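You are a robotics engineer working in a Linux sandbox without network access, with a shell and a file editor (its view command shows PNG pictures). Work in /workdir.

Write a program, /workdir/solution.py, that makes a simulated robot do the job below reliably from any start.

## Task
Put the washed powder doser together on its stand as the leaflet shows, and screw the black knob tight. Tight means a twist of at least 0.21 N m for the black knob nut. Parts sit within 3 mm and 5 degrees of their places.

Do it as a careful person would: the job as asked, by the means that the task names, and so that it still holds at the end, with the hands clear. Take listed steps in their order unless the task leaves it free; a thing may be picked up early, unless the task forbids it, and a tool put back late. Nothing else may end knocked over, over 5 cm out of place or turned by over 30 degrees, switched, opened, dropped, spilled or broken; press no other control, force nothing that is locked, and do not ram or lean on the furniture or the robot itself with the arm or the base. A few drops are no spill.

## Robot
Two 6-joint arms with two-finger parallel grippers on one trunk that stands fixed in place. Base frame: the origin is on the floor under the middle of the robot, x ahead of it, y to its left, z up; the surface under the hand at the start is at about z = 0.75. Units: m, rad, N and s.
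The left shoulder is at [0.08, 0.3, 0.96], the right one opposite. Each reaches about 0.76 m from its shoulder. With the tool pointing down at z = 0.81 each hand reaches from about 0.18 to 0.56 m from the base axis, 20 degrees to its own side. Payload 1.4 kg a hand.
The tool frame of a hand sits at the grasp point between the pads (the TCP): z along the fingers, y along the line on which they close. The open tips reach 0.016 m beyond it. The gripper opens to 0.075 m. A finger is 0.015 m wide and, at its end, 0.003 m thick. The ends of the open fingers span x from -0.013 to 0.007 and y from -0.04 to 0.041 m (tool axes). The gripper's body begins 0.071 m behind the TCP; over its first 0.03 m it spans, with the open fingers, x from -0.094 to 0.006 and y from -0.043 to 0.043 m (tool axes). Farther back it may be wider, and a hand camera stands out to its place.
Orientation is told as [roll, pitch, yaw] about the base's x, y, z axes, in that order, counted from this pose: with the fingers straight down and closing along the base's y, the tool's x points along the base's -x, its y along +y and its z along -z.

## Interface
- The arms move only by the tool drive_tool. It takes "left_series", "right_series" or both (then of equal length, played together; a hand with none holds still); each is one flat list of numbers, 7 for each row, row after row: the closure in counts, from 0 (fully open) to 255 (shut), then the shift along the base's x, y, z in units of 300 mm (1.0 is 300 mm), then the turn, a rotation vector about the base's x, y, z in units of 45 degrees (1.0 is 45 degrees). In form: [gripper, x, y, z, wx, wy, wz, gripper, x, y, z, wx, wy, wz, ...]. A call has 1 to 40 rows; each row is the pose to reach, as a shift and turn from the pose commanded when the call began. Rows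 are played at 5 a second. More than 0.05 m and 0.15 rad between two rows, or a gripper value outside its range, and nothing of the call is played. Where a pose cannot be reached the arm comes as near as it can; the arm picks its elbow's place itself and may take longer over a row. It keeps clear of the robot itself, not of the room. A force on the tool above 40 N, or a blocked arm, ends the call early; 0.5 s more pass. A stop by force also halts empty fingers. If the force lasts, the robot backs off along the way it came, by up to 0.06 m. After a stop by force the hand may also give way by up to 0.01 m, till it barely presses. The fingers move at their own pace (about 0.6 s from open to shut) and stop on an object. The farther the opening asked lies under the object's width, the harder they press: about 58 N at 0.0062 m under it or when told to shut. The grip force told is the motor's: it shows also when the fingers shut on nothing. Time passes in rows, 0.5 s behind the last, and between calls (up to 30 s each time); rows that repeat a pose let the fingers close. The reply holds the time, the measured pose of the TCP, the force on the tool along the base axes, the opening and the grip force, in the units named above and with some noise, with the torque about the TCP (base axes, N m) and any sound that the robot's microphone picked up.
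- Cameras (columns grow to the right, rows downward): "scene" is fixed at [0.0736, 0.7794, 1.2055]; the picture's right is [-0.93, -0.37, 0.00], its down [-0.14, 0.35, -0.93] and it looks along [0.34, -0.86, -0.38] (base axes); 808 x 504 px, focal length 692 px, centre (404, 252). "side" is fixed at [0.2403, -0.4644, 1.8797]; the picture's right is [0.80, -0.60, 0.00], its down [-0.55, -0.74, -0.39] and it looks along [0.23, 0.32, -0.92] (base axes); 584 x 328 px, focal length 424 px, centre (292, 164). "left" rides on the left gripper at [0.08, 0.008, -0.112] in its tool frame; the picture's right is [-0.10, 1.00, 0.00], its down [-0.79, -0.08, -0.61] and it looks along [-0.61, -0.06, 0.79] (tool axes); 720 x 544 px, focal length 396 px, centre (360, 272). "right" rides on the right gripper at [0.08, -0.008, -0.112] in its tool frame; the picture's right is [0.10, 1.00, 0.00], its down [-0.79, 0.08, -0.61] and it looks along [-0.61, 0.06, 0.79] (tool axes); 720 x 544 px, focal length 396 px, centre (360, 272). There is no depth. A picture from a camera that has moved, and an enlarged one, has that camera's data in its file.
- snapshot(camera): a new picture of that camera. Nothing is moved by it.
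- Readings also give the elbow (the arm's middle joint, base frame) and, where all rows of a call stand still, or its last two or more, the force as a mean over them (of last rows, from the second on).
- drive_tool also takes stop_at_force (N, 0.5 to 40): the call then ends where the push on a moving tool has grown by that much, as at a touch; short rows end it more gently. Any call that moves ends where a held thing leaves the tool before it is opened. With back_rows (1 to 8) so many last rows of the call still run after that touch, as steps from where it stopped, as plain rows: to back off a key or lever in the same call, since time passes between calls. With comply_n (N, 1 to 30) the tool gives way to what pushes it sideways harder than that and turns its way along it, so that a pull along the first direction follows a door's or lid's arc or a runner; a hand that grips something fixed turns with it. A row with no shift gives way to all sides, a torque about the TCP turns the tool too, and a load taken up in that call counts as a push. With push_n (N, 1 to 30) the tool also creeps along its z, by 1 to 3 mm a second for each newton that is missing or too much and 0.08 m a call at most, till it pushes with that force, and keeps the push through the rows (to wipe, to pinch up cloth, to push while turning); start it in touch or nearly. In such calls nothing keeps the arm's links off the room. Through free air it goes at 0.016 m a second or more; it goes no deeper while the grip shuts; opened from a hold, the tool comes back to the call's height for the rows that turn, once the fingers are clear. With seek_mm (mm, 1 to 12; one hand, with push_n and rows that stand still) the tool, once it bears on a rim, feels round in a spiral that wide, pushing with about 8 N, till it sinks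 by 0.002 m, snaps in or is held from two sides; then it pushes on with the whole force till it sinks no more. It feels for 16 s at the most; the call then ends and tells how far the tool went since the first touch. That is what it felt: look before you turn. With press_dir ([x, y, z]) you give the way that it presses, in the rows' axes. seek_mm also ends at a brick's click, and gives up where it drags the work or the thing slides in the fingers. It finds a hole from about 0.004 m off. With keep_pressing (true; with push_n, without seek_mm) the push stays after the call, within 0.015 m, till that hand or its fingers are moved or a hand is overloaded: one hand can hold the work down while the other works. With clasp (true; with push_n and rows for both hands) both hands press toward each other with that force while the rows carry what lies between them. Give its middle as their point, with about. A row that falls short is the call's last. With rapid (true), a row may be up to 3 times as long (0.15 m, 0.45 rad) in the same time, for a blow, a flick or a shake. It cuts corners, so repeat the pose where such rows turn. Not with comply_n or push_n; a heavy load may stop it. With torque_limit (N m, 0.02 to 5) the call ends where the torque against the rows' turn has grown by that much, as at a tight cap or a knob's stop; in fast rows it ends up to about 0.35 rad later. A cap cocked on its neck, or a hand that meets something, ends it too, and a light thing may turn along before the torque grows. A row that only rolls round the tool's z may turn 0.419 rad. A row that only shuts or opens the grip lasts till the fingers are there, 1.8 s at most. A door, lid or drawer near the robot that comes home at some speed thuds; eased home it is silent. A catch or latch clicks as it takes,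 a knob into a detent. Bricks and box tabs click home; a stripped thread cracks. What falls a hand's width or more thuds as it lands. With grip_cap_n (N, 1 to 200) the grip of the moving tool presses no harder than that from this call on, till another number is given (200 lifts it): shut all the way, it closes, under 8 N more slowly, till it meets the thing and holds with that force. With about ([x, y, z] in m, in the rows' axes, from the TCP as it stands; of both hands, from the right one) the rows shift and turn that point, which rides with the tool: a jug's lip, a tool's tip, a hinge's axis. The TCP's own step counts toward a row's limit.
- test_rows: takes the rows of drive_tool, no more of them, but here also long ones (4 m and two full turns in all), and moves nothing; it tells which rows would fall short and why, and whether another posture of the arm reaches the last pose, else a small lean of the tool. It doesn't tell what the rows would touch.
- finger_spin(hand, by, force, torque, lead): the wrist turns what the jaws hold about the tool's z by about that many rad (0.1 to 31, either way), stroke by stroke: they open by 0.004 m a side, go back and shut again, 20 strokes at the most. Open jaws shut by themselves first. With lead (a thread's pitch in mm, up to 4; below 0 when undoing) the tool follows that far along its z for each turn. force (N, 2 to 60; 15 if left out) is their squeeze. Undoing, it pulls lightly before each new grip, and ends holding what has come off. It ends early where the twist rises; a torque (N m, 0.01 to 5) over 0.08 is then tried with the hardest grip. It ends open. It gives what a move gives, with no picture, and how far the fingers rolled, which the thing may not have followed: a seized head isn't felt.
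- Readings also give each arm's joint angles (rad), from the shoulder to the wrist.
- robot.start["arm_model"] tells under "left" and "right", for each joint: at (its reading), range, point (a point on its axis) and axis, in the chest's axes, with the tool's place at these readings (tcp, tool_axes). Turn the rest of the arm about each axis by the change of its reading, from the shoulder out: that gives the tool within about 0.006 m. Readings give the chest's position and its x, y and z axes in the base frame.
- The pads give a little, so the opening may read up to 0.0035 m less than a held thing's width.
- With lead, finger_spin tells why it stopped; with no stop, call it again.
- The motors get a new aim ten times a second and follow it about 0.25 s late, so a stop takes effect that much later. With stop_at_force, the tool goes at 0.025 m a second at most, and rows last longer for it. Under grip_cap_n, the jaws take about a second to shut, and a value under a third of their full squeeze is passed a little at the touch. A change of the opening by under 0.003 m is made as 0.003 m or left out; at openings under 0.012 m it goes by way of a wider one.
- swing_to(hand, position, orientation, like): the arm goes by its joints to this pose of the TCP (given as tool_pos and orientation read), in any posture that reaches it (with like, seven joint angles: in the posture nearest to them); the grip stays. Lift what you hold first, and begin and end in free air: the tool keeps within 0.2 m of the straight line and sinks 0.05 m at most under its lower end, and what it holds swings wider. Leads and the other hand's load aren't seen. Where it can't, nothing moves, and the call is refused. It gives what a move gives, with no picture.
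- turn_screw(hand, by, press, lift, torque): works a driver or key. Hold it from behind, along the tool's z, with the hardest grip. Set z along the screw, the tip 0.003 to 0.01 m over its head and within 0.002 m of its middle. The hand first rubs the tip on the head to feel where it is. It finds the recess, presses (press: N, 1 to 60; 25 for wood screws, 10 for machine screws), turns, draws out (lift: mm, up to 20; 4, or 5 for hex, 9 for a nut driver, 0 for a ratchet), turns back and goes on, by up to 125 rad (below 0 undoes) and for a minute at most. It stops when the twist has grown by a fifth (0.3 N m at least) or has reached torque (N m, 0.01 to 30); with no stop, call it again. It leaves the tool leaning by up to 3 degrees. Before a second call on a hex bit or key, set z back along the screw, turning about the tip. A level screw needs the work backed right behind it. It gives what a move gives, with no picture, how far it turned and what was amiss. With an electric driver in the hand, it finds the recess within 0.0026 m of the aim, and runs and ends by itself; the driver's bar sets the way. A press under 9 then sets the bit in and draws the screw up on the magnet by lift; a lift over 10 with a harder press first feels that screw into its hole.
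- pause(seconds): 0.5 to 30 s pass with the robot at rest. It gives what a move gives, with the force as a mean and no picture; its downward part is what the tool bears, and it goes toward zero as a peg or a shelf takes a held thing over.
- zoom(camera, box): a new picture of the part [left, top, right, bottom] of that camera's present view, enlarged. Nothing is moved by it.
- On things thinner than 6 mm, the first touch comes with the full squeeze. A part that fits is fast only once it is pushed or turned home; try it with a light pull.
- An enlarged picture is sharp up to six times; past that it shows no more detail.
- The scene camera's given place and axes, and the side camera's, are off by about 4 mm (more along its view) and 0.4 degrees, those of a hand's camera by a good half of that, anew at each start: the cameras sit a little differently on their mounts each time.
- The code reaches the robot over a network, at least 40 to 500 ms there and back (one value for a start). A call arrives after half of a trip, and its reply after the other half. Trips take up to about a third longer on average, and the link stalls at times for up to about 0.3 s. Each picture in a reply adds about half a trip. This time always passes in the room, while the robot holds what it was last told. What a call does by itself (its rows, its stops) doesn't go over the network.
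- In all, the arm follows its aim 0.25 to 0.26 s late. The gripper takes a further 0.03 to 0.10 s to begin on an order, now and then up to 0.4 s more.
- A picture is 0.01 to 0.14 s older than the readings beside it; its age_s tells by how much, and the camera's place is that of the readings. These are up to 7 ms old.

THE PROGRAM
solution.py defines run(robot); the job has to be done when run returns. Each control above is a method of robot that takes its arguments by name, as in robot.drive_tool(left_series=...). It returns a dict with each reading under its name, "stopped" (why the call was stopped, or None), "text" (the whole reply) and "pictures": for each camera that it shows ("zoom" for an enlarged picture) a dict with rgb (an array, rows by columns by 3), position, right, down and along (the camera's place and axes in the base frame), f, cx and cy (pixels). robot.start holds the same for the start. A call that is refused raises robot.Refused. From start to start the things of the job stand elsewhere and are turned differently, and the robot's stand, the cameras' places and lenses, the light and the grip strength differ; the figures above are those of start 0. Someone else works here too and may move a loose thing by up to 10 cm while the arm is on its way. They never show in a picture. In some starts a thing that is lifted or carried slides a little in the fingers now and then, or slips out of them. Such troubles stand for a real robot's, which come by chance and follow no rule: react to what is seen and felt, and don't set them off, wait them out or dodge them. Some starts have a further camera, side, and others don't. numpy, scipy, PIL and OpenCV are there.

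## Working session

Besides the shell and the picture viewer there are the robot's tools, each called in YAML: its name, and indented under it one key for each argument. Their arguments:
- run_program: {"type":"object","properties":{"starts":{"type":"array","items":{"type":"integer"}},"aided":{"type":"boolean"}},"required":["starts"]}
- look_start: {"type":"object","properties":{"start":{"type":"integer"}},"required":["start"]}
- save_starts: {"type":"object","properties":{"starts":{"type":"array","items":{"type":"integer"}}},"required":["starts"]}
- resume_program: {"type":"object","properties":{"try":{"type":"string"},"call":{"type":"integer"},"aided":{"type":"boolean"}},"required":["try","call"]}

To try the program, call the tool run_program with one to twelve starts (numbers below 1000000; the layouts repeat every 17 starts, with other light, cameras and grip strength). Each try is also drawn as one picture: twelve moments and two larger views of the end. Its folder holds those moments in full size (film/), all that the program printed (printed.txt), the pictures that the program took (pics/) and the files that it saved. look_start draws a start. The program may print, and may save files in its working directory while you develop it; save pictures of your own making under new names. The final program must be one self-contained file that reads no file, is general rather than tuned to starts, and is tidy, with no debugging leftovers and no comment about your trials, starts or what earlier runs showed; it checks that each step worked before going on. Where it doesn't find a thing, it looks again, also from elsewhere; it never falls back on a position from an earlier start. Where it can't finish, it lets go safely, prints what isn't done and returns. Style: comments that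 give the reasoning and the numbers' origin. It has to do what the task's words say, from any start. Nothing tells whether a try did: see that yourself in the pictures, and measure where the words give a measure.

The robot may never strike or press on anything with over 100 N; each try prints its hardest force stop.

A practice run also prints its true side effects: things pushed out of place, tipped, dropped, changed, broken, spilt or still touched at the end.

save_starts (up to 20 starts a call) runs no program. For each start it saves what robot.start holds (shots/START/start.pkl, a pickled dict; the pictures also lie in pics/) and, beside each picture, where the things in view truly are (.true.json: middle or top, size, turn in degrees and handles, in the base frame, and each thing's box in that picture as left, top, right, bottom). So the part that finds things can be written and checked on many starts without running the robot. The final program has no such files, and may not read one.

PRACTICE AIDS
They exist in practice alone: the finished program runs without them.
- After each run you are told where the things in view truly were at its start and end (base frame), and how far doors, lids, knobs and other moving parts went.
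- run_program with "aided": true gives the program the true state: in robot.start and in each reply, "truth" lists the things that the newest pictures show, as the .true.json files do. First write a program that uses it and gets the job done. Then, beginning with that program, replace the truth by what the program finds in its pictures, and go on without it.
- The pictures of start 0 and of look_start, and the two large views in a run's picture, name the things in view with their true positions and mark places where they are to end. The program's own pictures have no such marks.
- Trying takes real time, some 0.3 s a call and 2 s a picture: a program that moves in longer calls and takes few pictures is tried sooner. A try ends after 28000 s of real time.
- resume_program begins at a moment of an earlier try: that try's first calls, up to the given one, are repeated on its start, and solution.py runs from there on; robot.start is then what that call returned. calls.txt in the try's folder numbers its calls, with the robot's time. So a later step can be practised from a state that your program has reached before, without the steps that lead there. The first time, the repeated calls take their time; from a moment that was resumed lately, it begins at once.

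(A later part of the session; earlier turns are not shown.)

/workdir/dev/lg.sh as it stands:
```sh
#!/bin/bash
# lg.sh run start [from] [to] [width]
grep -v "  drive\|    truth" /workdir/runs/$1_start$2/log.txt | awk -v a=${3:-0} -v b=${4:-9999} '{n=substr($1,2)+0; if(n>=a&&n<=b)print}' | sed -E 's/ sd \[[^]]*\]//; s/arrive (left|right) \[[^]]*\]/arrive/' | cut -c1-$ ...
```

```bash
cd /workdir; for s in 1 3; do echo "== $s"; grep -h "INJECT\|TROUBLE\|IMPASSE\|FOUND\|PLAN\|candidate\|adopt" runs/018_start$s/log.txt | cut -c1-200; done
```

```text
== 1
[28 79s] PLAN outlet spout 4.05 right [17.0 34.5 43.0] tilt 40.00 from [389.3 183.4 749.9] yaw -0.0 lean 0.1 to [568.8  40.2 799.0] yaw -25.8 lean 0.0
[41 109s] INJECTED DROP outlet spout [494.7  60.1 833.0] yaw -18.5 lean 0.6
[44 112s] TROUBLE the outlet spout slipped out of the fingers
[47 122s] candidate [717.9 127.1 764.8] 0.55
[48 124s] adopt outlet spout [(0.68, 82, 0.0, 0), (0.67, 82, 0.0, 0), (0.67, 82, 0.0, 0), (0.66, 82, 0.0, 0), (0.62, 82, 0.0, 0), (0.61, 82, 0.0, 0), (0.56, 82, 0.0, 0), (0.53, 82, 0.0, 0)]
[48 124s] candidate [678.8 361.7 764.8] 0.51
[49 125s] adopt outlet spout [(0.61, 82, 0.43, 95), (0.59, 82, 0.36, 157), (0.56, 82, 0.26, 133), (0.53, 83, 0.26, 133), (0.52, 82, 0.35, 161), (0.52, 82, 0.36, 52), (0.51, 82, 0.35, 51), (0.51, 82, 0
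[49 125s] candidate [581.0 -91.2 764.8] 0.50
[50 126s] adopt outlet spout [(0.43, 83, 0.37, 42), (0.42, 83, 0.22, 39), (0.42, 82, 0.33, 43), (0.4, 82, 0.33, 43), (0.38, 83, 0.31, 44), (0.37, 82, 0.24, 46), (0.36, 84, 0.31, 33), (0.35, 82, 0.31, 
[56 138s] adopt outlet spout [(0.35, 179, 0.37, 324), (0.29, 12, 0.21, 253), (0.27, 27, 0.31, 220), (0.27, 28, 0.33, 179), (0.27, 27, 0.35, 169), (0.27, 12, 0.21, 240), (0.27, 1, 0.19, 358), (0.27, 82
[56 140s] adopt outlet spout [(0.4, 178, 0.17, 477), (0.33, 28, 0.24, 252), (0.33, 82, 0.17, 258), (0.33, 86, 0.33, 332), (0.32, 83, 0.14, 241), (0.32, 26, 0.26, 237), (0.32, 28, 0.26, 224), (0.31, 30
[58 149s] candidate [519.1 -58.7 764.8] 0.47
[59 151s] adopt outlet spout [(0.72, 82, 0.0, 3), (0.72, 82, 0.0, 3), (0.69, 82, 0.0, 6), (0.67, 82, 0.0, 5), (0.61, 82, 0.0, 6), (0.57, 82, 0.0, 2), (0.55, 82, 0.37, 58), (0.55, 84, 0.0, 18)]
[59 151s] candidate [352.9 -58.7 764.8] 0.44
[60 153s] adopt outlet spout [(0.42, 84, 0.18, 204), (0.4, 85, 0.23, 204), (0.39, 78, 0.18, 153), (0.33, 85, 0.22, 204), (0.33, 86, 0.24, 204), (0.32, 80, 0.16, 177), (0.3, 86, 0.21, 204), (0.29, 82, 
[60 153s] candidate [ 388.8 -182.5  764.8] 0.43
[61 155s] adopt outlet spout [(0.44, 84, 0.17, 211), (0.41, 84, 0.17, 211), (0.34, 82, 0.15, 207), (0.32, 82, 0.15, 210), (0.26, 80, 0.11, 177), (0.23, 79, 0.11, 180), (0.22, 82, 0.14, 202), (0.21, 81
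[64 165s] candidate [ 766.8 -176.0  764.8] 0.54
[65 167s] adopt outlet spout [(0.56, 82, 0.0, 0), (0.55, 82, 0.0, 0), (0.54, 82, 0.0, 0), (0.53, 82, 0.0, 0), (0.53, 82, 0.0, 0), (0.53, 82, 0.0, 0), (0.51, 82, 0.0, 0), (0.51, 82, 0.0, 0)]
[65 167s] candidate [642.9  16.3 764.8] 0.44
[66 169s] adopt outlet spout [(0.49, 82, 0.05, 51), (0.48, 83, 0.12, 58), (0.47, 84, 0.34, 72), (0.46, 83, 0.29, 68), (0.45, 82, 0.37, 77), (0.43, 83, 0.3, 86), (0.4, 81, 0.19, 57), (0.39, 82, 0.14, 6
[66 169s] candidate [ 463.7 -182.5  764.8] 0.41
[67 170s] adopt outlet spout [(0.48, 82, 0.21, 125), (0.47, 83, 0.17, 128), (0.46, 80, 0.23, 122), (0.46, 82, 0.09, 113), (0.46, 83, 0.2, 115), (0.45, 82, 0.21, 122), (0.45, 83, 0.17, 117), (0.45, 81,
[69 176s] candidate [548.4  68.4 764.8] 0.53
[70 178s] adopt outlet spout [(0.77, 82, 0.04, 45), (0.63, 82, 0.0, 44), (0.62, 82, 0.09, 31), (0.6, 82, 0.07, 68), (0.59, 82, 0.1, 27), (0.59, 82, 0.13, 43), (0.58, 82, 0.06, 32), (0.53, 82, 0.02, 79
[70 178s] candidate [411.6  97.8 764.8] 0.46
[71 180s] adopt outlet spout [(0.69, 81, 0.83, 246), (0.65, 82, 0.48, 243), (0.64, 81, 0.83, 246), (0.58, 81, 0.44, 243), (0.56, 81, 0.83, 246), (0.51, 81, 0.33, 237), (0.5, 83, 0.34, 247), (0.46, 84,
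[71 180s] FOUND outlet spout [428.9 111.1 763.0] yaw -57.2 lean 81.3 [410.7  99.3 766.3] 0.83
[71 183s] PLAN outlet spout 2.89 right [17.0 34.5 43.0] tilt 35.00 from [428.9 111.1 763.0] yaw -57.2 lean 81.3 to [430.0   0.0 750.0] yaw 50.0 lean 0.0
[87 222s] PLAN measuring cup 0.22 left [13.0 25.0 33.8] tilt 35.00 from [496.2 -44.6 749.2] yaw 0.0 lean 0.2 to [568.8  40.2 843.4] yaw 14.2 lean 0.0
[103 250s] INJECTED DROP measuring cup [493.1 -41.5 881.8] yaw 0.4 lean 1.8
[106 253s] TROUBLE the measuring cup slipped out of the fingers
[110 263s] candidate [ 781.0 -103.2  765.8] 0.41
[111 265s] adopt measuring cup [(0.0, 0, 0.0, 0), (0.0, 0, 0.0, 0), (0.0, 90, 0.0, 0), (0.0, 90, 0.0, 0), (0.0, 90, 0.0, 0), (0.0, 90, 0.0, 0), (0.0, 90, 0.0, 0), (0.0, 90, 0.0, 0)]
[111 265s] candidate [643.4 240.8 765.8] 0.36
[112 266s] adopt measuring cup [(0.0, 0, 0.0, 2), (0.0, 0, 0.0, 5), (0.0, 90, 0.0, 1), (0.0, 90, 0.0, 5), (0.0, 90, 0.0, 0), (0.0, 90, 0.0, 4), (0.0, 90, 0.0, 0), (0.0, 90, 0.0, 6)]
[112 266s] candidate [ 563.1 -289.5  765.8] 0.36
[113 267s] adopt measuring cup [(0.42, 92, 0.08, 136), (0.42, 91, 0.15, 146), (0.41, 90, 0.15, 138), (0.41, 91, 0.14, 146), (0.41, 91, 0.15, 139), (0.4, 89, 0.15, 136), (0.4, 90, 0.07, 145), (0.4, 91,
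== 3
[28 82s] PLAN outlet spout 3.71 right [17.0 34.5 43.0] tilt 30.00 from [387.0  36.4 748.9] yaw -0.0 lean 0.2 to [546.8 -98.3 799.0] yaw -32.2 lean 0.0
[41 112s] INJECTED DROP outlet spout [ 489.6 -118.9  848.8] yaw -31.4 lean 0.3
[44 116s] TROUBLE the outlet spout slipped out of the fingers
[51 133s] adopt outlet spout [(0.34, 178, 0.49, 321), (0.3, 27, 0.45, 173), (0.29, 26, 0.43, 180), (0.28, 12, 0.21, 249), (0.28, 13, 0.24, 193), (0.27, 26, 0.48, 182), (0.27, 1, 0.48, 94), (0.27, 17, 
[51 136s] adopt outlet spout [(0.39, 32, 0.4, 236), (0.38, 31, 0.47, 238), (0.37, 82, 0.11, 229), (0.36, 27, 0.26, 298), (0.35, 28, 0.25, 273), (0.35, 29, 0.32, 252), (0.35, 31, 0.36, 239), (0.35, 28,
[53 143s] candidate [ 652.7 -185.7  764.8] 0.50
[54 146s] adopt outlet spout [(0.6, 82, 0.0, 13), (0.59, 83, 0.0, 5), (0.58, 82, 0.0, 0), (0.55, 82, 0.0, 22), (0.54, 83, 0.0, 8), (0.51, 82, 0.0, 0), (0.5, 82, 0.0, 15), (0.49, 180, 0.0, 0)]
[54 146s] candidate [453.9 -91.2 764.8] 0.49
[55 148s] adopt outlet spout [(0.66, 81, 0.88, 245), (0.61, 81, 0.88, 245), (0.61, 81, 0.88, 245), (0.53, 81, 0.89, 245), (0.49, 82, 0.43, 244), (0.49, 82, 0.35, 248), (0.42, 82, 0.28, 152), (0.42, 83
[55 148s] FOUND outlet spout [476.2 -85.1 762.2] yaw -73.5 lean 81.3 [455.3 -91.2 765.5] 0.89
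[55 167s] PLAN outlet spout 7.10 right [17.0 34.5 43.0] tilt 70.00 from [476.2 -85.1 762.2] yaw -73.5 lean 81.3 to [397.0  21.8 761.7] yaw -30.0 lean 82.0
[73 208s] PLAN outlet spout 3.47 right [17.0 34.5 43.0] tilt 30.00 from [397.0  21.8 761.7] yaw -30.0 lean 82.0 to [397.0   0.0 750.0] yaw 20.0 lean 0.0
[88 248s] PLAN measuring cup 0.12 right [13.0 25.0 33.8] tilt 30.00 from [ 422.5 -297.7  751.6] yaw -0.0 lean 0.3 to [546.8 -98.3 843.4] yaw 17.8 lean 0.0
[101 273s] INJECTED DROP measuring cup [ 437.9 -256.9  843.9] yaw 5.2 lean 0.8
[104 277s] TROUBLE the measuring cup slipped out of the fingers
[107 283s] candidate [ 373.9 -298.1  767.6] 0.82
[108 286s] adopt measuring cup [(0.86, 1, 0.93, 284), (0.71, 1, 0.93, 284), (0.37, 90, 0.3, 244), (0.37, 90, 0.35, 243), (0.37, 89, 0.35, 243), (0.37, 88, 0.34, 244), (0.37, 89, 0.29, 242), (0.37, 90,
[108 286s] FOUND measuring cup [ 372.8 -298.0  751.9] yaw -0.0 lean 0.6 [ 372.8 -297.9  769.5] 0.93
[109 291s] PLAN black knob nut 2.46 right [16.0  9.0 21.0] tilt 40.00 from [466.4  -7.0 748.8] yaw -0.0 lean 0.1 to [ 623.4 -187.4  893.4] yaw 17.8 lean 0.0
[122 315s] INJECTED DROP black knob nut [ 562.6 -199.4  923.9] yaw 17.3 lean 0.8
[125 319s] TROUBLE the black knob nut slipped out of the fingers
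[131 331s] adopt black knob nut [(0.26, 28, 0.22, 247), (0.26, 15, 0.0, 241), (0.26, 34, 0.0, 204), (0.25, 33, 0.0, 238), (0.23, 53, 0.0, 268), (0.22, 28, 0.0, 286), (0.22, 93, 0.0, 264), (0.2, 88, 0.
[131 334s] adopt black knob nut [(0.53, 32, 0.47, 179), (0.52, 11, 0.44, 281), (0.52, 1, 0.53, 272), (0.51, 32, 0.42, 202), (0.51, 7, 0.42, 261), (0.5, 52, 0.36, 250), (0.5, 50, 0.41, 228), (0.49, 32,
[133 342s] candidate [462.6 -74.7 761.0] 0.62
[134 346s] adopt black knob nut [(0.56, 48, 0.46, 184), (0.56, 49, 0.47, 182), (0.56, 50, 0.5, 181), (0.54, 51, 0.48, 181), (0.54, 48, 0.52, 184), (0.54, 48, 0.48, 184), (0.54, 49, 0.42, 187), (0.53, 
[134 346s] candidate [ 704.1 -216.7  765.6] 0.51
[135 349s] adopt black knob nut [(0.54, 90, 0.63, 147), (0.54, 92, 0.55, 147), (0.46, 90, 0.0, 102), (0.44, 90, 0.64, 124), (0.43, 90, 0.0, 102), (0.43, 91, 0.61, 102), (0.35, 91, 0.54, 102), (0.3, 90
[135 349s] candidate [529.8  82.2 763.5] 0.45
[136 351s] adopt black knob nut [(0.31, 49, 0.0, 146), (0.28, 51, 0.26, 146), (0.27, 52, 0.29, 146), (0.24, 53, 0.3, 146), (0.23, 50, 0.0, 111), (0.2, 52, 0.37, 144), (0.18, 50, 0.31, 149), (0.15, 50,
[138 358s] candidate [ 564.7 -550.4  763.5] 0.52
[139 361s] adopt black knob nut [(0.48, 50, 0.0, 27), (0.46, 52, 0.0, 37), (0.4, 52, 0.0, 12), (0.38, 51, 0.0, 9), (0.36, 52, 0.0, 14), (0.35, 49, 0.0, 24), (0.34, 52, 0.0, 11), (0.31, 51, 0.0, 32)]
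[139 361s] candidate [ 659.3 -523.0  763.5] 0.51
[140 364s] adopt black knob nut [(0.47, 52, 0.49, 144), (0.45, 51, 0.31, 109), (0.41, 52, 0.0, 144), (0.4, 50, 0.41, 143), (0.38, 51, 0.46, 134), (0.35, 51, 0.31, 109), (0.32, 50, 0.45, 110), (0.32, 5
[140 364s] candidate [ 659.3 -550.4  763.5] 0.49
[141 367s] adopt black knob nut [(0.45, 52, 0.0, 145), (0.4, 51, 0.0, 144), (0.4, 52, 0.45, 144), (0.35, 50, 0.41, 110), (0.35, 54, 0.48, 145), (0.35, 49, 0.37, 110), (0.33, 50, 0.0, 145), (0.31, 50, 
[143 375s] candidate [417.7  19.9 763.5] 0.62
[144 379s] adopt black knob nut [(0.44, 0, 0.0, 78), (0.42, 52, 0.0, 36), (0.41, 52, 0.0, 24), (0.4, 51, 0.0, 79), (0.39, 50, 0.0, 49), (0.39, 48, 0.0, 72), (0.39, 55, 0.0, 71), (0.39, 47, 0.0, 57)]
[144 379s] candidate [544.8  17.4 765.6] 0.45
[145 383s] adopt black knob nut [(0.44, 89, 0.0, 26), (0.38, 89, 0.0, 52), (0.36, 90, 0.0, 38), (0.29, 90, 0.26, 72), (0.27, 89, 0.0, 18), (0.27, 90, 0.0, 11), (0.25, 90, 0.0, 13), (0.25, 90, 0.0, 19)
[145 383s] candidate [ 494.9 -328.7  763.5] 0.44
[146 384s] adopt black knob nut [(0.35, 51, 0.2, 144), (0.31, 50, 0.23, 143), (0.28, 49, 0.29, 143), (0.27, 49, 0.21, 144), (0.26, 48, 0.0, 110), (0.22, 48, 0.0, 132), (0.21, 55, 0.34, 144), (0.18, 50
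[148 392s] candidate [594.6 -97.1 761.0] 0.54
[149 395s] adopt black knob nut [(0.45, 0, 0.47, 42), (0.4, 50, 0.3, 40), (0.4, 52, 0.24, 28), (0.4, 51, 0.31, 66), (0.4, 52, 0.31, 63), (0.39, 50, 0.32, 59), (0.37, 89, 0.38, 71), (0.36, 51, 0.28, 33
[149 395s] candidate [ 659.3 -321.3  763.5] 0.47
[150 397s] adopt black knob nut [(0.29, 51, 0.0, 148), (0.28, 52, 0.0, 112), (0.27, 52, 0.0, 146), (0.27, 53, 0.0, 146), (0.27, 49, 0.28, 113), (0.26, 49, 0.0, 117), (0.25, 51, 0.0, 122), (0.25, 49, 0
[150 398s] candidate [ 659.3 -293.9  763.5] 0.45
[151 400s] adopt black knob nut [(0.29, 52, 0.0, 146), (0.28, 51, 0.0, 147), (0.27, 51, 0.17, 112), (0.26, 52, 0.0, 145), (0.26, 52, 0.0, 111), (0.26, 51, 0.17, 112), (0.25, 53, 0.0, 145), (0.24, 53, 
[153 410s] candidate [295.7 -52.3 765.6] 0.51
[154 414s] adopt black knob nut [(0.31, 90, 0.46, 133), (0.29, 90, 0.44, 133), (0.24, 91, 0.36, 124), (0.23, 90, 0.47, 132), (0.22, 90, 0.36, 103), (0.21, 90, 0.38, 147), (0.21, 90, 0.4, 147), (0.2, 9
[154 414s] candidate [ 303.2 -117.0  763.5] 0.43
[155 417s] adopt black knob nut [(0.28, 52, 0.32, 146), (0.28, 51, 0.43, 144), (0.27, 50, 0.43, 144), (0.26, 57, 0.5, 146), (0.26, 51, 0.44, 146), (0.26, 52, 0.4, 145), (0.26, 53, 0.48, 146), (0.25, 4
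[155 417s] candidate [ 303.2 -435.8  765.6] 0.40
[156 420s] adopt black knob nut [(0.36, 89, 0.44, 135), (0.26, 89, 0.54, 93), (0.26, 91, 0.39, 124), (0.24, 91, 0.32, 146), (0.23, 89, 0.52, 92), (0.23, 87, 0.33, 132), (0.23, 91, 0.32, 131), (0.22, 8
[158 427s] candidate [467.5 -77.2 763.5] 0.60
[159 430s] adopt black knob nut [(0.55, 50, 0.44, 170), (0.55, 50, 0.44, 169), (0.54, 52, 0.47, 166), (0.53, 48, 0.4, 167), (0.51, 51, 0.42, 172), (0.51, 51, 0.47, 170), (0.5, 51, 0.48, 165), (0.5, 51
[159 430s] candidate [579.6  49.8 765.6] 0.43
[160 431s] adopt black knob nut [(0.32, 89, 0.0, 105), (0.22, 89, 0.0, 123), (0.18, 93, 0.0, 125), (0.18, 90, 0.0, 125), (0.16, 89, 0.0, 126), (0.16, 90, 0.0, 124), (0.15, 90, 0.0, 142), (0.13, 87, 0.
[160 431s] candidate [ 691.7 -194.3  765.6] 0.42
[161 433s] adopt black knob nut [(0.37, 90, 0.0, 0), (0.34, 90, 0.0, 0), (0.3, 90, 0.0, 0), (0.26, 90, 0.0, 0), (0.25, 90, 0.0, 0), (0.2, 90, 0.0, 0), (0.19, 90, 0.0, 0), (0.17, 90, 0.0, 0)]
[163 440s] candidate [ 358.0 -650.0  763.5] 0.51
[164 443s] adopt black knob nut [(0.43, 50, 0.44, 151), (0.41, 47, 0.25, 148), (0.38, 50, 0.42, 126), (0.35, 50, 0.29, 147), (0.3, 49, 0.3, 147), (0.3, 52, 0.19, 138), (0.3, 52, 0.24, 90), (0.28, 51, 
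[164 443s] candidate [ 477.5 -657.5  763.5] 0.49
[165 445s] adopt black knob nut [(0.37, 50, 0.37, 141), (0.34, 50, 0.36, 141), (0.3, 50, 0.23, 140), (0.28, 50, 0.2, 108), (0.28, 50, 0.19, 107), (0.27, 49, 0.19, 139), (0.24, 50, 0.27, 140), (0.21, 5
[165 445s] candidate [ 704.1 -418.4  765.6] 0.45
[166 446s] adopt black knob nut [(0.48, 89, 0.56, 134), (0.38, 89, 0.45, 132), (0.31, 51, 0.0, 154), (0.3, 89, 0.0, 132), (0.29, 90, 0.0, 146), (0.28, 89, 0.0, 132), (0.27, 54, 0.0, 179), (0.26, 90, 0
[168 456s] candidate [238.4 276.4 763.5] 0.48
[169 460s] adopt black knob nut [(0.36, 54, 0.52, 167), (0.34, 51, 0.48, 148), (0.34, 52, 0.49, 161), (0.34, 50, 0.52, 143), (0.33, 52, 0.44, 149), (0.31, 51, 0.59, 145), (0.31, 52, 0.49, 163), (0.31,
[169 460s] candidate [417.7  10.0 761.0] 0.45
[170 461s] adopt black knob nut [(0.45, 0, 0.48, 63), (0.42, 52, 0.0, 74), (0.42, 50, 0.0, 66), (0.41, 52, 0.0, 73), (0.41, 0, 0.45, 67), (0.41, 50, 0.0, 75), (0.4, 48, 0.0, 69), (0.4, 48, 0.0, 69)]
[170 461s] candidate [176.2 189.3 763.5] 0.44
[171 463s] adopt black knob nut [(0.39, 50, 0.0, 59), (0.37, 50, 0.0, 47), (0.37, 50, 0.0, 28), (0.37, 49, 0.42, 64), (0.36, 50, 0.0, 50), (0.36, 52, 0.49, 107), (0.35, 50, 0.0, 50), (0.35, 50, 0.6, 1
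[174 475s] candidate [ 280.8 -199.2  765.6] 0.56
[175 479s] adopt black knob nut [(0.44, 90, 0.62, 134), (0.38, 91, 0.36, 146), (0.33, 90, 0.25, 133), (0.32, 90, 0.44, 123), (0.28, 90, 0.33, 102), (0.27, 90, 0.55, 134), (0.24, 90, 0.37, 102), (0.23,
[175 479s] candidate [ 298.2 -137.0  763.5] 0.54
[176 480s] adopt black knob nut [(0.4, 53, 0.55, 141), (0.4, 53, 0.49, 142), (0.37, 53, 0.54, 141), (0.37, 53, 0.51, 142), (0.35, 53, 0.52, 142), (0.33, 53, 0.57, 142), (0.29, 53, 0.54, 142), (0.28, 5
[176 480s] candidate [656.8  34.9 765.6] 0.51
[177 481s] adopt black knob nut [(0.53, 90, 0.0, 16), (0.5, 90, 0.0, 0), (0.49, 90, 0.0, 0), (0.49, 90, 0.0, 0), (0.49, 51, 0.0, 3), (0.46, 90, 0.0, 0), (0.46, 90, 0.0, 14), (0.46, 90, 0.0, 0)]
[179 489s] candidate [417.7 -12.5 763.5] 0.63
[180 493s] adopt black knob nut [(0.45, 0, 0.58, 78), (0.43, 46, 0.0, 73), (0.41, 52, 0.0, 78), (0.41, 51, 0.0, 91), (0.41, 48, 0.0, 85), (0.4, 47, 0.0, 76), (0.4, 50, 0.0, 82), (0.4, 49, 0.0, 73)]
[180 493s] candidate [288.2 -82.2 765.6] 0.47
[181 494s] adopt black knob nut [(0.41, 91, 0.31, 101), (0.41, 90, 0.57, 110), (0.39, 90, 0.3, 94), (0.28, 92, 0.24, 97), (0.28, 51, 0.27, 113), (0.28, 50, 0.28, 133), (0.27, 51, 0.32, 113), (0.27, 51
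[181 494s] candidate [709.1 -34.9 765.6] 0.45
[182 495s] adopt black knob nut [(0.27, 90, 0.0, 77), (0.27, 90, 0.0, 45), (0.26, 50, 0.0, 18), (0.2, 90, 0.0, 70), (0.19, 50, 0.0, 21), (0.18, 90, 0.0, 70), (0.17, 51, 0.0, 17), (0.17, 52, 0.0, 53)]
[184 502s] candidate [ 569.7 -453.3  763.5] 0.47
[185 504s] adopt black knob nut [(0.49, 51, 0.0, 32), (0.45, 51, 0.0, 6), (0.43, 51, 0.0, 15), (0.41, 51, 0.0, 12), (0.39, 52, 0.0, 6), (0.38, 50, 0.0, 14), (0.33, 50, 0.0, 14), (0.31, 51, 0.0, 8)]
[185 504s] candidate [ 522.3 -393.5  763.5] 0.42
[186 506s] adopt black knob nut [(0.32, 49, 0.33, 132), (0.32, 54, 0.28, 143), (0.3, 55, 0.24, 148), (0.29, 55, 0.26, 146), (0.29, 55, 0.27, 145), (0.28, 51, 0.29, 130), (0.27, 54, 0.24, 146), (0.25, 
[186 506s] candidate [ 706.6 -650.0  765.6] 0.40
[187 507s] adopt black knob nut [(0.37, 94, 0.0, 103), (0.33, 86, 0.46, 124), (0.31, 86, 0.36, 102), (0.24, 93, 0.0, 103), (0.24, 93, 0.0, 132), (0.22, 94, 0.0, 146), (0.17, 94, 0.0, 132), (0.17, 86, 
[189 516s] candidate [ 385.4 -500.6  763.5] 0.39
[190 519s] adopt black knob nut [(0.24, 50, 0.3, 136), (0.24, 51, 0.32, 137), (0.23, 50, 0.34, 136), (0.22, 51, 0.31, 138), (0.21, 51, 0.31, 138), (0.21, 50, 0.29, 136), (0.19, 53, 0.25, 136), (0.17, 
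[190 519s] candidate [ 534.8 -455.7  763.5] 0.39
[191 521s] adopt black knob nut [(0.33, 51, 0.0, 8), (0.28, 90, 0.0, 0), (0.26, 51, 0.0, 24), (0.25, 51, 0.0, 19), (0.24, 51, 0.0, 24), (0.24, 51, 0.0, 0), (0.21, 51, 0.0, 29), (0.2, 90, 0.0, 0)]
[191 521s] candidate [ 475.0 -361.1  763.5] 0.38
[192 522s] adopt black knob nut [(0.24, 50, 0.21, 111), (0.24, 50, 0.13, 128), (0.21, 50, 0.16, 136), (0.21, 51, 0.12, 159), (0.21, 52, 0.15, 131), (0.2, 53, 0.11, 126), (0.2, 47, 0.18, 111), (0.2, 52
[194 529s] candidate [589.6  32.4 763.5] 0.52
[195 532s] adopt black knob nut [(0.42, 53, 0.32, 133), (0.35, 52, 0.31, 109), (0.35, 52, 0.33, 133), (0.26, 51, 0.24, 160), (0.26, 49, 0.45, 109), (0.26, 51, 0.35, 143), (0.25, 49, 0.0, 175), (0.23, 
[195 532s] candidate [741.5  94.6 765.6] 0.41
[196 533s] adopt black knob nut [(0.39, 91, 0.0, 134), (0.32, 88, 0.0, 102), (0.24, 90, 0.35, 105), (0.24, 53, 0.0, 137), (0.24, 50, 0.0, 101), (0.24, 89, 0.0, 102), (0.23, 91, 0.0, 134), (0.23, 91, 0
[196 533s] candidate [539.8  27.4 763.5] 0.39
[197 534s] adopt black knob nut [(0.34, 52, 0.41, 91), (0.33, 50, 0.38, 109), (0.33, 48, 0.39, 69), (0.33, 49, 0.32, 144), (0.32, 49, 0.37, 108), (0.32, 50, 0.36, 121), (0.32, 49, 0.44, 119), (0.32, 4
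[199 542s] candidate [308.2  37.4 763.5] 0.49
[200 546s] adopt black knob nut [(0.37, 51, 0.49, 137), (0.36, 53, 0.45, 164), (0.35, 51, 0.49, 166), (0.35, 52, 0.51, 164), (0.35, 51, 0.49, 165), (0.35, 53, 0.45, 136), (0.35, 49, 0.53, 165), (0.33,
[200 546s] candidate [532.3 401.0 765.6] 0.47
[201 547s] adopt black knob nut [(0.55, 90, 0.0, 0), (0.55, 90, 0.0, 0), (0.53, 90, 0.0, 0), (0.5, 90, 0.0, 0), (0.5, 90, 0.0, 0), (0.5, 90, 0.0, 0), (0.49, 90, 0.0, 0), (0.49, 90, 0.0, 0)]
[201 547s] candidate [355.5 547.9 763.5] 0.46
[202 549s] adopt black knob nut [(0.39, 51, 0.49, 113), (0.38, 52, 0.5, 167), (0.38, 53, 0.54, 154), (0.38, 48, 0.58, 167), (0.38, 51, 0.5, 168), (0.37, 51, 0.59, 144), (0.37, 54, 0.45, 149), (0.36, 5
[204 557s] candidate [462.6 358.6 765.6] 0.55
[205 562s] adopt black knob nut [(0.43, 90, 0.49, 136), (0.37, 90, 0.33, 104), (0.37, 87, 0.35, 136), (0.35, 90, 0.43, 136), (0.35, 89, 0.33, 134), (0.34, 90, 0.28, 104), (0.31, 90, 0.44, 137), (0.3, 
[205 562s] candidate [407.8 689.8 763.5] 0.51
[206 563s] adopt black knob nut [(0.39, 51, 0.51, 166), (0.38, 50, 0.57, 165), (0.38, 48, 0.49, 166), (0.37, 51, 0.51, 155), (0.37, 50, 0.46, 166), (0.37, 50, 0.51, 167), (0.36, 51, 0.53, 165), (0.36,
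[206 563s] candidate [567.2 336.2 765.6] 0.50
[207 565s] adopt black knob nut [(0.52, 90, 0.43, 77), (0.52, 90, 0.64, 100), (0.39, 87, 0.45, 108), (0.38, 90, 0.37, 89), (0.37, 90, 0.0, 108), (0.32, 90, 0.42, 102), (0.3, 91, 0.35, 46), (0.29, 92, 
[209 574s] candidate [547.2 433.3 765.6] 0.50
[210 577s] adopt black knob nut [(0.35, 90, 0.27, 104), (0.34, 90, 0.38, 137), (0.3, 88, 0.27, 125), (0.29, 90, 0.36, 104), (0.29, 88, 0.27, 125), (0.25, 90, 0.37, 150), (0.25, 88, 0.28, 148), (0.24, 
[210 577s] candidate [470.0 767.0 763.5] 0.43
[211 579s] adopt black knob nut [(0.41, 51, 0.52, 167), (0.39, 50, 0.0, 113), (0.39, 48, 0.6, 112), (0.38, 50, 0.49, 166), (0.38, 51, 0.55, 169), (0.37, 50, 0.48, 113), (0.37, 52, 0.45, 161), (0.37, 4
[211 579s] candidate [597.0 381.0 765.6] 0.42
[212 580s] adopt black knob nut [(0.36, 90, 0.5, 133), (0.36, 90, 0.44, 123), (0.35, 90, 0.25, 102), (0.34, 90, 0.47, 124), (0.34, 90, 0.32, 102), (0.32, 90, 0.33, 103), (0.31, 90, 0.38, 146), (0.3, 9
[214 587s] candidate [420.2 443.3 765.6] 0.58
[215 591s] adopt black knob nut [(0.44, 90, 0.5, 134), (0.41, 89, 0.44, 102), (0.4, 90, 0.45, 133), (0.36, 90, 0.52, 134), (0.35, 90, 0.43, 124), (0.31, 90, 0.43, 124), (0.31, 90, 0.3, 102), (0.3, 90,
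[215 591s] candidate [542.3 383.5 765.6] 0.46
[216 592s] adopt black knob nut [(0.42, 90, 0.53, 133), (0.4, 90, 0.37, 103), (0.34, 90, 0.38, 147), (0.32, 90, 0.38, 147), (0.32, 90, 0.28, 103), (0.31, 90, 0.38, 124), (0.3, 91, 0.31, 102), (0.29, 9
[216 592s] candidate [442.6 408.4 765.6] 0.42
[217 593s] adopt black knob nut [(0.38, 90, 0.2, 102), (0.23, 90, 0.26, 102), (0.23, 90, 0.37, 124), (0.21, 90, 0.38, 132), (0.16, 90, 0.12, 124), (0.15, 93, 0.15, 149), (0.14, 90, 0.23, 102), (0.13, 
[217 593s] IMPASSE the black knob nut was not found
[218 596s] PLAN powder hopper 1.25 right [36.0 50.0 82.0] tilt 45.00 from [ 505.3 -488.6  750.1] yaw 4.2 lean 0.9 to [ 626.8 -101.5  880.2] yaw 87.8 lean 0.0
[235 624s] INJECTED DROP powder hopper [ 519.5 -460.0  929.9] yaw 11.9 lean 1.8
[238 629s] TROUBLE the powder hopper slipped out of the fingers
[240 634s] candidate [ 491.4 -478.4  791.0] 0.71
[241 638s] adopt powder hopper [(0.77, 1, 0.86, 303), (0.73, 1, 0.86, 303), (0.72, 1, 0.87, 297), (0.69, 1, 0.87, 297), (0.68, 1, 0.85, 298), (0.68, 1, 0.85, 298), (0.67, 1, 0.87, 297), (0.67, 1, 0.87
[241 638s] FOUND powder hopper [ 491.0 -484.8  750.9] yaw -174.8 lean 1.0 [ 491.4 -484.2  791.9] 0.87
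[256 673s] adopt powder hopper [(0.28, 31, 0.22, 810), (0.25, 33, 0.23, 787), (0.22, 71, 0.13, 701), (0.19, 70, 0.13, 864), (0.18, 32, 0.23, 926), (0.17, 70, 0.15, 1208), (0.17, 71, 0.14, 998), (0.17,
[256 687s] adopt powder hopper [(0.32, 34, 0.26, 771), (0.3, 33, 0.3, 884), (0.29, 32, 0.28, 852), (0.29, 25, 0.2, 936), (0.29, 31, 0.18, 877), (0.29, 27, 0.25, 875), (0.28, 32, 0.22, 908), (0.28, 32,
```

```bash
cd /workdir && for s in 6 9; do echo "== $s"; grep -h "INJECT\|TROUBLE\|IMPASSE\|FOUND\|PLAN\|candidate\|adopt" runs/018_start$s/log.txt | cut -c1-200 | head -40; done
```

```text
== 6
[28 83s] PLAN outlet spout 3.66 right [17.0 34.5 43.0] tilt 30.00 from [385.9 -11.6 748.7] yaw -0.0 lean 0.3 to [ 534.2 -155.3  799.0] yaw -27.6 lean 0.0
[41 114s] INJECTED DROP outlet spout [ 483.7 -166.1  861.8] yaw -27.3 lean 1.0
[44 119s] TROUBLE the outlet spout slipped out of the fingers
[51 136s] adopt outlet spout [(0.34, 179, 0.42, 308), (0.32, 26, 0.36, 171), (0.29, 13, 0.24, 199), (0.29, 26, 0.41, 181), (0.28, 26, 0.38, 163), (0.28, 11, 0.25, 218), (0.27, 26, 0.38, 171), (0.26, 1
[51 139s] adopt outlet spout [(0.46, 30, 0.45, 223), (0.45, 28, 0.31, 358), (0.44, 31, 0.31, 366), (0.44, 30, 0.38, 249), (0.43, 33, 0.52, 331), (0.43, 29, 0.24, 333), (0.41, 29, 0.46, 213), (0.39, 32
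[53 146s] candidate [ 639.7 -492.1  764.8] 0.56
[54 148s] adopt outlet spout [(0.76, 82, 0.75, 93), (0.73, 84, 0.62, 52), (0.69, 84, 0.64, 53), (0.64, 82, 0.64, 92), (0.62, 82, 0.59, 51), (0.62, 0, 0.43, 84), (0.59, 81, 0.47, 54), (0.59, 81, 0.44, 
[54 148s] FOUND outlet spout [ 654.4 -475.3  759.8] yaw -32.4 lean 82.3 [ 642.7 -493.6  762.7] 0.75
[54 185s] IMPASSE no hand can bring the outlet spout to the stand
[55 206s] PLAN measuring cup 0.44 right [16.0 13.5 23.6] tilt 25.00 from [ 369.6 -264.1  749.3] yaw 0.0 lean 0.2 to [ 534.2 -155.3  843.4] yaw -7.6 lean 0.0
[68 227s] INJECTED DROP measuring cup [ 474.0 -208.9  864.5] yaw -4.3 lean 0.7
[71 231s] TROUBLE the measuring cup slipped out of the fingers
[74 236s] candidate [ 405.5 -249.4  767.6] 0.79
[75 238s] adopt measuring cup [(0.86, 0, 0.9, 271), (0.38, 89, 0.28, 227), (0.38, 90, 0.25, 222), (0.37, 90, 0.27, 227), (0.37, 90, 0.26, 214), (0.36, 87, 0.3, 201), (0.36, 90, 0.31, 201), (0.36, 93, 
[75 238s] FOUND measuring cup [ 403.9 -250.4  752.2] yaw -0.0 lean 0.4 [ 403.9 -250.3  769.8] 0.90
[76 242s] PLAN black knob nut 1.80 right [16.0  6.0 21.0] tilt 40.00 from [453.3 -48.7 749.8] yaw 0.0 lean 0.1 to [ 602.2 -251.1  893.4] yaw 22.4 lean 0.0
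[89 264s] INJECTED DROP black knob nut [ 508.8 -188.5  885.4] yaw 15.0 lean 3.3
[92 268s] TROUBLE the black knob nut slipped out of the fingers
[99 285s] adopt black knob nut [(0.33, 88, 0.0, 265), (0.33, 88, 0.0, 267), (0.28, 87, 0.0, 269), (0.26, 89, 0.0, 219), (0.25, 88, 0.0, 268), (0.24, 51, 0.0, 280), (0.24, 88, 0.0, 238), (0.24, 90, 0.0
[99 289s] adopt black knob nut [(0.56, 32, 0.5, 199), (0.52, 32, 0.49, 199), (0.52, 32, 0.52, 187), (0.49, 54, 0.0, 236), (0.47, 32, 0.0, 234), (0.46, 32, 0.37, 188), (0.44, 32, 0.34, 172), (0.42, 33,
[101 296s] candidate [ 499.9 -122.0  761.0] 0.69
[102 300s] adopt black knob nut [(0.65, 180, 0.68, 174), (0.55, 180, 0.7, 174), (0.55, 0, 0.59, 178), (0.47, 49, 0.35, 182), (0.47, 50, 0.37, 182), (0.47, 53, 0.43, 176), (0.46, 50, 0.38, 182), (0.46,
[102 300s] FOUND black knob nut [ 503.6 -120.5  773.7] yaw -155.3 lean 179.8 [ 503.7 -120.5  762.7] 0.70
[102 335s] PLAN black knob nut 10.71 left [16.0  9.0 21.0] tilt 130.00 from [ 503.6 -120.5  773.7] yaw -155.3 lean 179.8 to [422.2  -7.8 765.6] yaw 35.0 lean 90.0
[118 399s] PLAN black knob nut 6.84 left [16.0  9.0 21.0] tilt 55.00 from [422.2  -7.8 765.6] yaw 35.0 lean 90.0 to [430.0   0.0 750.0] yaw -40.0 lean 0.0
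[134 442s] PLAN powder hopper 1.38 right [36.0 50.0 82.0] tilt 40.00 from [ 469.0 -535.9  751.9] yaw 160.6 lean 0.8 to [ 613.5 -165.8  880.2] yaw -97.6 lean 0.0
[147 469s] INJECTED DROP powder hopper [ 556.6 -385.8  924.2] yaw -156.7 lean 5.3
[150 473s] TROUBLE the powder hopper slipped out of the fingers
[152 478s] candidate [ 650.9 -581.0  780.4] 0.58
[153 482s] adopt powder hopper [(0.53, 65, 0.48, 408), (0.52, 68, 0.29, 338), (0.51, 178, 0.3, 282), (0.5, 178, 0.28, 278), (0.5, 66, 0.36, 408), (0.5, 179, 0.33, 349), (0.5, 179, 0.3, 275), (0.47, 17
[153 482s] candidate [ 662.3 -455.7  780.4] 0.55
[154 486s] adopt powder hopper [(0.54, 65, 0.48, 384), (0.54, 67, 0.48, 373), (0.53, 69, 0.23, 370), (0.52, 65, 0.49, 395), (0.5, 69, 0.47, 401), (0.5, 70, 0.47, 377), (0.49, 68, 0.27, 342), (0.48, 68
[154 486s] candidate [559.7 -91.1 780.4] 0.53
[155 490s] adopt powder hopper [(0.56, 70, 0.0, 5), (0.53, 72, 0.0, 19), (0.45, 70, 0.22, 27), (0.41, 0, 0.0, 8), (0.4, 0, 0.0, 1), (0.4, 70, 0.86, 34), (0.4, 68, 0.78, 94), (0.4, 68, 0.85, 75)]
[155 490s] FOUND powder hopper [536.1 -88.5 769.6] yaw 86.9 lean 67.5 [573.7 -93.3 785.2] 0.85
[155 517s] IMPASSE no hand can bring the powder hopper to the stand
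== 9
[28 84s] PLAN outlet spout 3.60 left [17.0 34.5 43.0] tilt 30.00 from [393.7 189.3 750.7] yaw 0.0 lean 0.3 to [533.2  -0.2 799.0] yaw -11.1 lean 0.0
[41 115s] INJECTED DROP outlet spout [533.1  17.3 870.0] yaw -10.3 lean 1.3
[44 119s] TROUBLE the outlet spout slipped out of the fingers
[50 130s] adopt outlet spout [(0.32, 178, 0.37, 320), (0.29, 179, 0.37, 328), (0.28, 82, 0.21, 478), (0.27, 14, 0.2, 224), (0.27, 27, 0.41, 174), (0.27, 85, 0.16, 474), (0.26, 27, 0.38, 191), (0.26, 2
[50 133s] adopt outlet spout [(0.74, 81, 0.74, 403), (0.68, 81, 0.75, 403), (0.62, 79, 0.41, 409), (0.54, 84, 0.27, 369), (0.53, 82, 0.29, 376), (0.53, 26, 0.31, 452), (0.53, 15, 0.33, 451), (0.53, 27
[50 133s] FOUND outlet spout [516.9  68.8 845.8] yaw 88.4 lean 80.8 [538.6  68.2 849.3] 0.75
[50 174s] PLAN outlet spout 2.67 right [17.0 34.5 43.0] tilt 120.00 from [516.9  68.8 845.8] yaw 88.4 lean 80.8 to [430.0 -21.8 761.7] yaw 170.0 lean 82.0
[54 195s] TROUBLE the outlet spout is no longer where it was seen
[61 211s] adopt outlet spout [(0.34, 179, 0.41, 318), (0.29, 179, 0.43, 319), (0.29, 26, 0.38, 176), (0.27, 11, 0.26, 265), (0.27, 13, 0.24, 192), (0.27, 87, 0.18, 475), (0.27, 27, 0.41, 172), (0.27, 
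[61 213s] adopt outlet spout [(0.69, 81, 0.78, 353), (0.66, 81, 0.78, 355), (0.62, 80, 0.33, 363), (0.59, 12, 0.31, 406), (0.59, 27, 0.31, 339), (0.59, 178, 0.3, 343), (0.57, 27, 0.36, 367), (0.56, 13
[61 213s] FOUND outlet spout [516.4  68.3 846.9] yaw 88.3 lean 81.1 [538.1  67.6 850.3] 0.78
[61 241s] PLAN outlet spout 3.52 right [17.0 34.5 43.0] tilt 120.00 from [516.4  68.3 846.9] yaw 88.3 lean 81.1 to [430.0 -21.8 761.7] yaw 170.0 lean 82.0
[65 263s] TROUBLE the outlet spout is no longer where it was seen
[72 279s] adopt outlet spout [(0.33, 178, 0.42, 314), (0.31, 178, 0.41, 315), (0.29, 26, 0.39, 169), (0.28, 82, 0.21, 434), (0.28, 13, 0.26, 170), (0.27, 86, 0.16, 475), (0.27, 26, 0.42, 169), (0.27, 
[72 282s] adopt outlet spout [(0.7, 81, 0.77, 371), (0.65, 81, 0.76, 371), (0.62, 178, 0.3, 362), (0.57, 77, 0.37, 379), (0.56, 28, 0.3, 369), (0.56, 25, 0.25, 437), (0.53, 82, 0.31, 378), (0.51, 82, 
[72 282s] FOUND outlet spout [516.0  68.2 847.0] yaw 88.3 lean 80.9 [537.7  67.5 850.5] 0.77
[72 313s] PLAN outlet spout 4.47 right [17.0 34.5 43.0] tilt 120.00 from [516.0  68.2 847.0] yaw 88.3 lean 80.9 to [430.0 -21.8 761.7] yaw 170.0 lean 82.0
[76 335s] TROUBLE the outlet spout is no longer where it was seen
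[83 352s] adopt outlet spout [(0.33, 178, 0.41, 314), (0.29, 178, 0.41, 319), (0.27, 27, 0.39, 172), (0.27, 82, 0.2, 433), (0.26, 15, 0.22, 214), (0.26, 27, 0.41, 180), (0.25, 16, 0.29, 266), (0.25, 8
[83 354s] adopt outlet spout [(0.71, 81, 0.76, 374), (0.68, 81, 0.76, 374), (0.58, 81, 0.45, 389), (0.57, 25, 0.31, 445), (0.55, 79, 0.3, 367), (0.55, 84, 0.32, 314), (0.54, 83, 0.39, 357), (0.53, 28,
[83 354s] FOUND outlet spout [516.7  69.4 846.3] yaw 87.9 lean 80.8 [538.4  68.8 849.8] 0.76
[83 383s] PLAN outlet spout 5.55 right [17.0 34.5 43.0] tilt 120.00 from [516.7  69.4 846.3] yaw 87.9 lean 80.8 to [430.0 -21.8 761.7] yaw 170.0 lean 82.0
[87 406s] TROUBLE the outlet spout is no longer where it was seen
[94 423s] adopt outlet spout [(0.34, 178, 0.39, 329), (0.29, 178, 0.4, 328), (0.28, 12, 0.23, 225), (0.27, 81, 0.23, 433), (0.27, 27, 0.38, 178), (0.26, 84, 0.18, 428), (0.26, 12, 0.24, 185), (0.26, 2
[94 425s] adopt outlet spout [(0.69, 81, 0.57, 358), (0.67, 81, 0.78, 366), (0.63, 82, 0.33, 380), (0.58, 26, 0.32, 350), (0.58, 177, 0.37, 253), (0.57, 28, 0.34, 359), (0.56, 12, 0.3, 408), (0.54, 26
[94 425s] FOUND outlet spout [516.2  69.3 847.0] yaw 87.8 lean 80.9 [537.9  68.6 850.4] 0.78
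[94 454s] PLAN outlet spout 6.49 right [17.0 34.5 43.0] tilt 120.00 from [516.2  69.3 847.0] yaw 87.8 lean 80.9 to [430.0 -21.8 761.7] yaw 170.0 lean 82.0
[98 478s] TROUBLE the outlet spout is no longer where it was seen
[105 494s] adopt outlet spout [(0.32, 178, 0.37, 320), (0.29, 27, 0.42, 174), (0.29, 178, 0.39, 326), (0.27, 14, 0.21, 270), (0.27, 13, 0.2, 223), (0.27, 26, 0.43, 172), (0.26, 83, 0.19, 433), (0.26, 
[105 497s] adopt outlet spout [(0.72, 81, 0.76, 380), (0.63, 81, 0.76, 380), (0.58, 81, 0.45, 394), (0.53, 27, 0.29, 442), (0.53, 83, 0.26, 383), (0.52, 84, 0.28, 363), (0.52, 80, 0.32, 347), (0.51, 2
[105 497s] FOUND outlet spout [516.7  69.5 845.5] yaw 87.9 lean 80.8 [538.5  68.8 849.0] 0.76
[105 529s] PLAN outlet spout 7.71 right [17.0 34.5 43.0] tilt 120.00 from [516.7  69.5 845.5] yaw 87.9 lean 80.8 to [430.0 -21.8 761.7] yaw 170.0 lean 82.0
[109 555s] TROUBLE the outlet spout is no longer where it was seen
[116 578s] adopt outlet spout [(0.34, 178, 0.39, 325), (0.29, 178, 0.39, 322), (0.28, 82, 0.19, 434), (0.28, 26, 0.42, 170), (0.27, 14, 0.23, 206), (0.27, 12, 0.21, 216), (0.26, 87, 0.17, 476), (0.26,
[116 581s] adopt outlet spout [(0.72, 81, 0.77, 375), (0.69, 81, 0.77, 376), (0.6, 82, 0.4, 390), (0.56, 27, 0.25, 430), (0.55, 82, 0.29, 295), (0.54, 83, 0.28, 410), (0.54, 80, 0.4, 345), (0.53, 83, 
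[116 581s] FOUND outlet spout [516.1  68.0 847.0] yaw 88.3 lean 80.9 [537.8  67.3 850.4] 0.77
[116 610s] PLAN outlet spout 8.48 right [17.0 34.5 43.0] tilt 120.00 from [516.1  68.0 847.0] yaw 88.3 lean 80.9 to [430.0 -21.8 761.7] yaw 170.0 lean 82.0
[120 635s] TROUBLE the outlet spout is no longer where it was seen
[121 642s] PLAN measuring cup 0.14 right [16.0 13.5 23.6] tilt 30.00 from [ 405.2 -154.9  750.0] yaw -0.0 lean 0.1 to [533.2  -0.2 843.4] yaw 8.9 lean 0.0
[136 671s] INJECTED DROP measuring cup [481.5 -84.8 858.4] yaw 3.9 lean 0.8
```

```bash
cd /workdir/runs && ls 018_start3/pics | sed -n '1,400p' | awk -F_ '$1>=126 && $1<=134' | grep png | tr '\n' ' '; python3 -c "
import cv2,numpy as np
ims=[cv2.imread(f) for f in ('018_start3/ov_131_adopt.jpg','018_start9/ov_050_adopt.jpg')]
import glob
r=[cv2.imread(f) for f in (sorted(glob.glob('018_start9/ov_05[1-4]_recheck.jpg'))[0],'018_start6/ov_054_adopt.jpg')]
ims.append(np.hstack(r))
cv2.imwrite('/tmp/a.jpg',np.vstack([cv2.resize(i,(1300,490)) for i in ims]))"; ../dev/lg.sh 018 1 72 86 150 | grep -v arrive; grep "^\[8[0-7] " 018_start1/log.txt | grep "drive\|truth" | sed -E 's/lead \[[^]]*\]//' | cut -c1-140
```

```text
134_right.png [75 193s] recheck outlet spout [435.5 118.5 760.5] yaw -57.9 lean 82.9 was [428.9 111.1 763.0] yaw -57.2 lean 81.3 0.66 207.76
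[77 195s] recheck outlet spout [432.2 113.6 763.6] yaw -57.5 lean 82.2 was [435.5 118.5 760.5] yaw -57.9 lean 82.9 0.67 201.53
[79 197s] recheck outlet spout [432.3 113.7 763.5] yaw -57.8 lean 82.2 was [432.2 113.6 763.6] yaw -57.5 lean 82.2 0.72 267.13
[79 197s] grasp miss [-0.1  0.8  0.1]
[80 199s]   drive right 3 t=179 [391.5  87.8 776.9] w=33.0  F [-0.4 -0.9  0.8] Mz -0.07  
[81 201s]   drive right 7 t=181 [389.8  84.6 806.5] w=33.0  F [ 1.0 -0.7 -1.3] Mz -0.02  
[82 209s]   drive right 37 t=189 [424.9   6.6 828.1] w=33.0  F [-0.5 -1.7 -1.0] Mz -0.06  
[83 212s]   drive right 11 t=192 [425.7   4.4 802.2] w=33.0  F [-0.7  0.3  2.4] Mz -0.01  
[84 213s]   drive right 2 t=193 [426.0   4.2 803.0] w=33.0  F [0.4 0.5 0.1] Mz 0.00  
[85 214s]   drive right 2 t=194 [426.4   3.3 803.1] w=49.1  F [ 0.2  1.3 -0.3] Mz 0.03  
[86 216s]   drive right 13 t=197 [411.7  16.8 858.8] w=49.1  F [ 0.0 -0.3  0.1] Mz 0.01  
[87 216s]     truth spout 434,-7,772 y19 t0; white 569,260,765 y-42 t0; wheel 463,328,762 y-70 t0; cup 497,-49,768 y-50 t0; cup 464,-157,768
```

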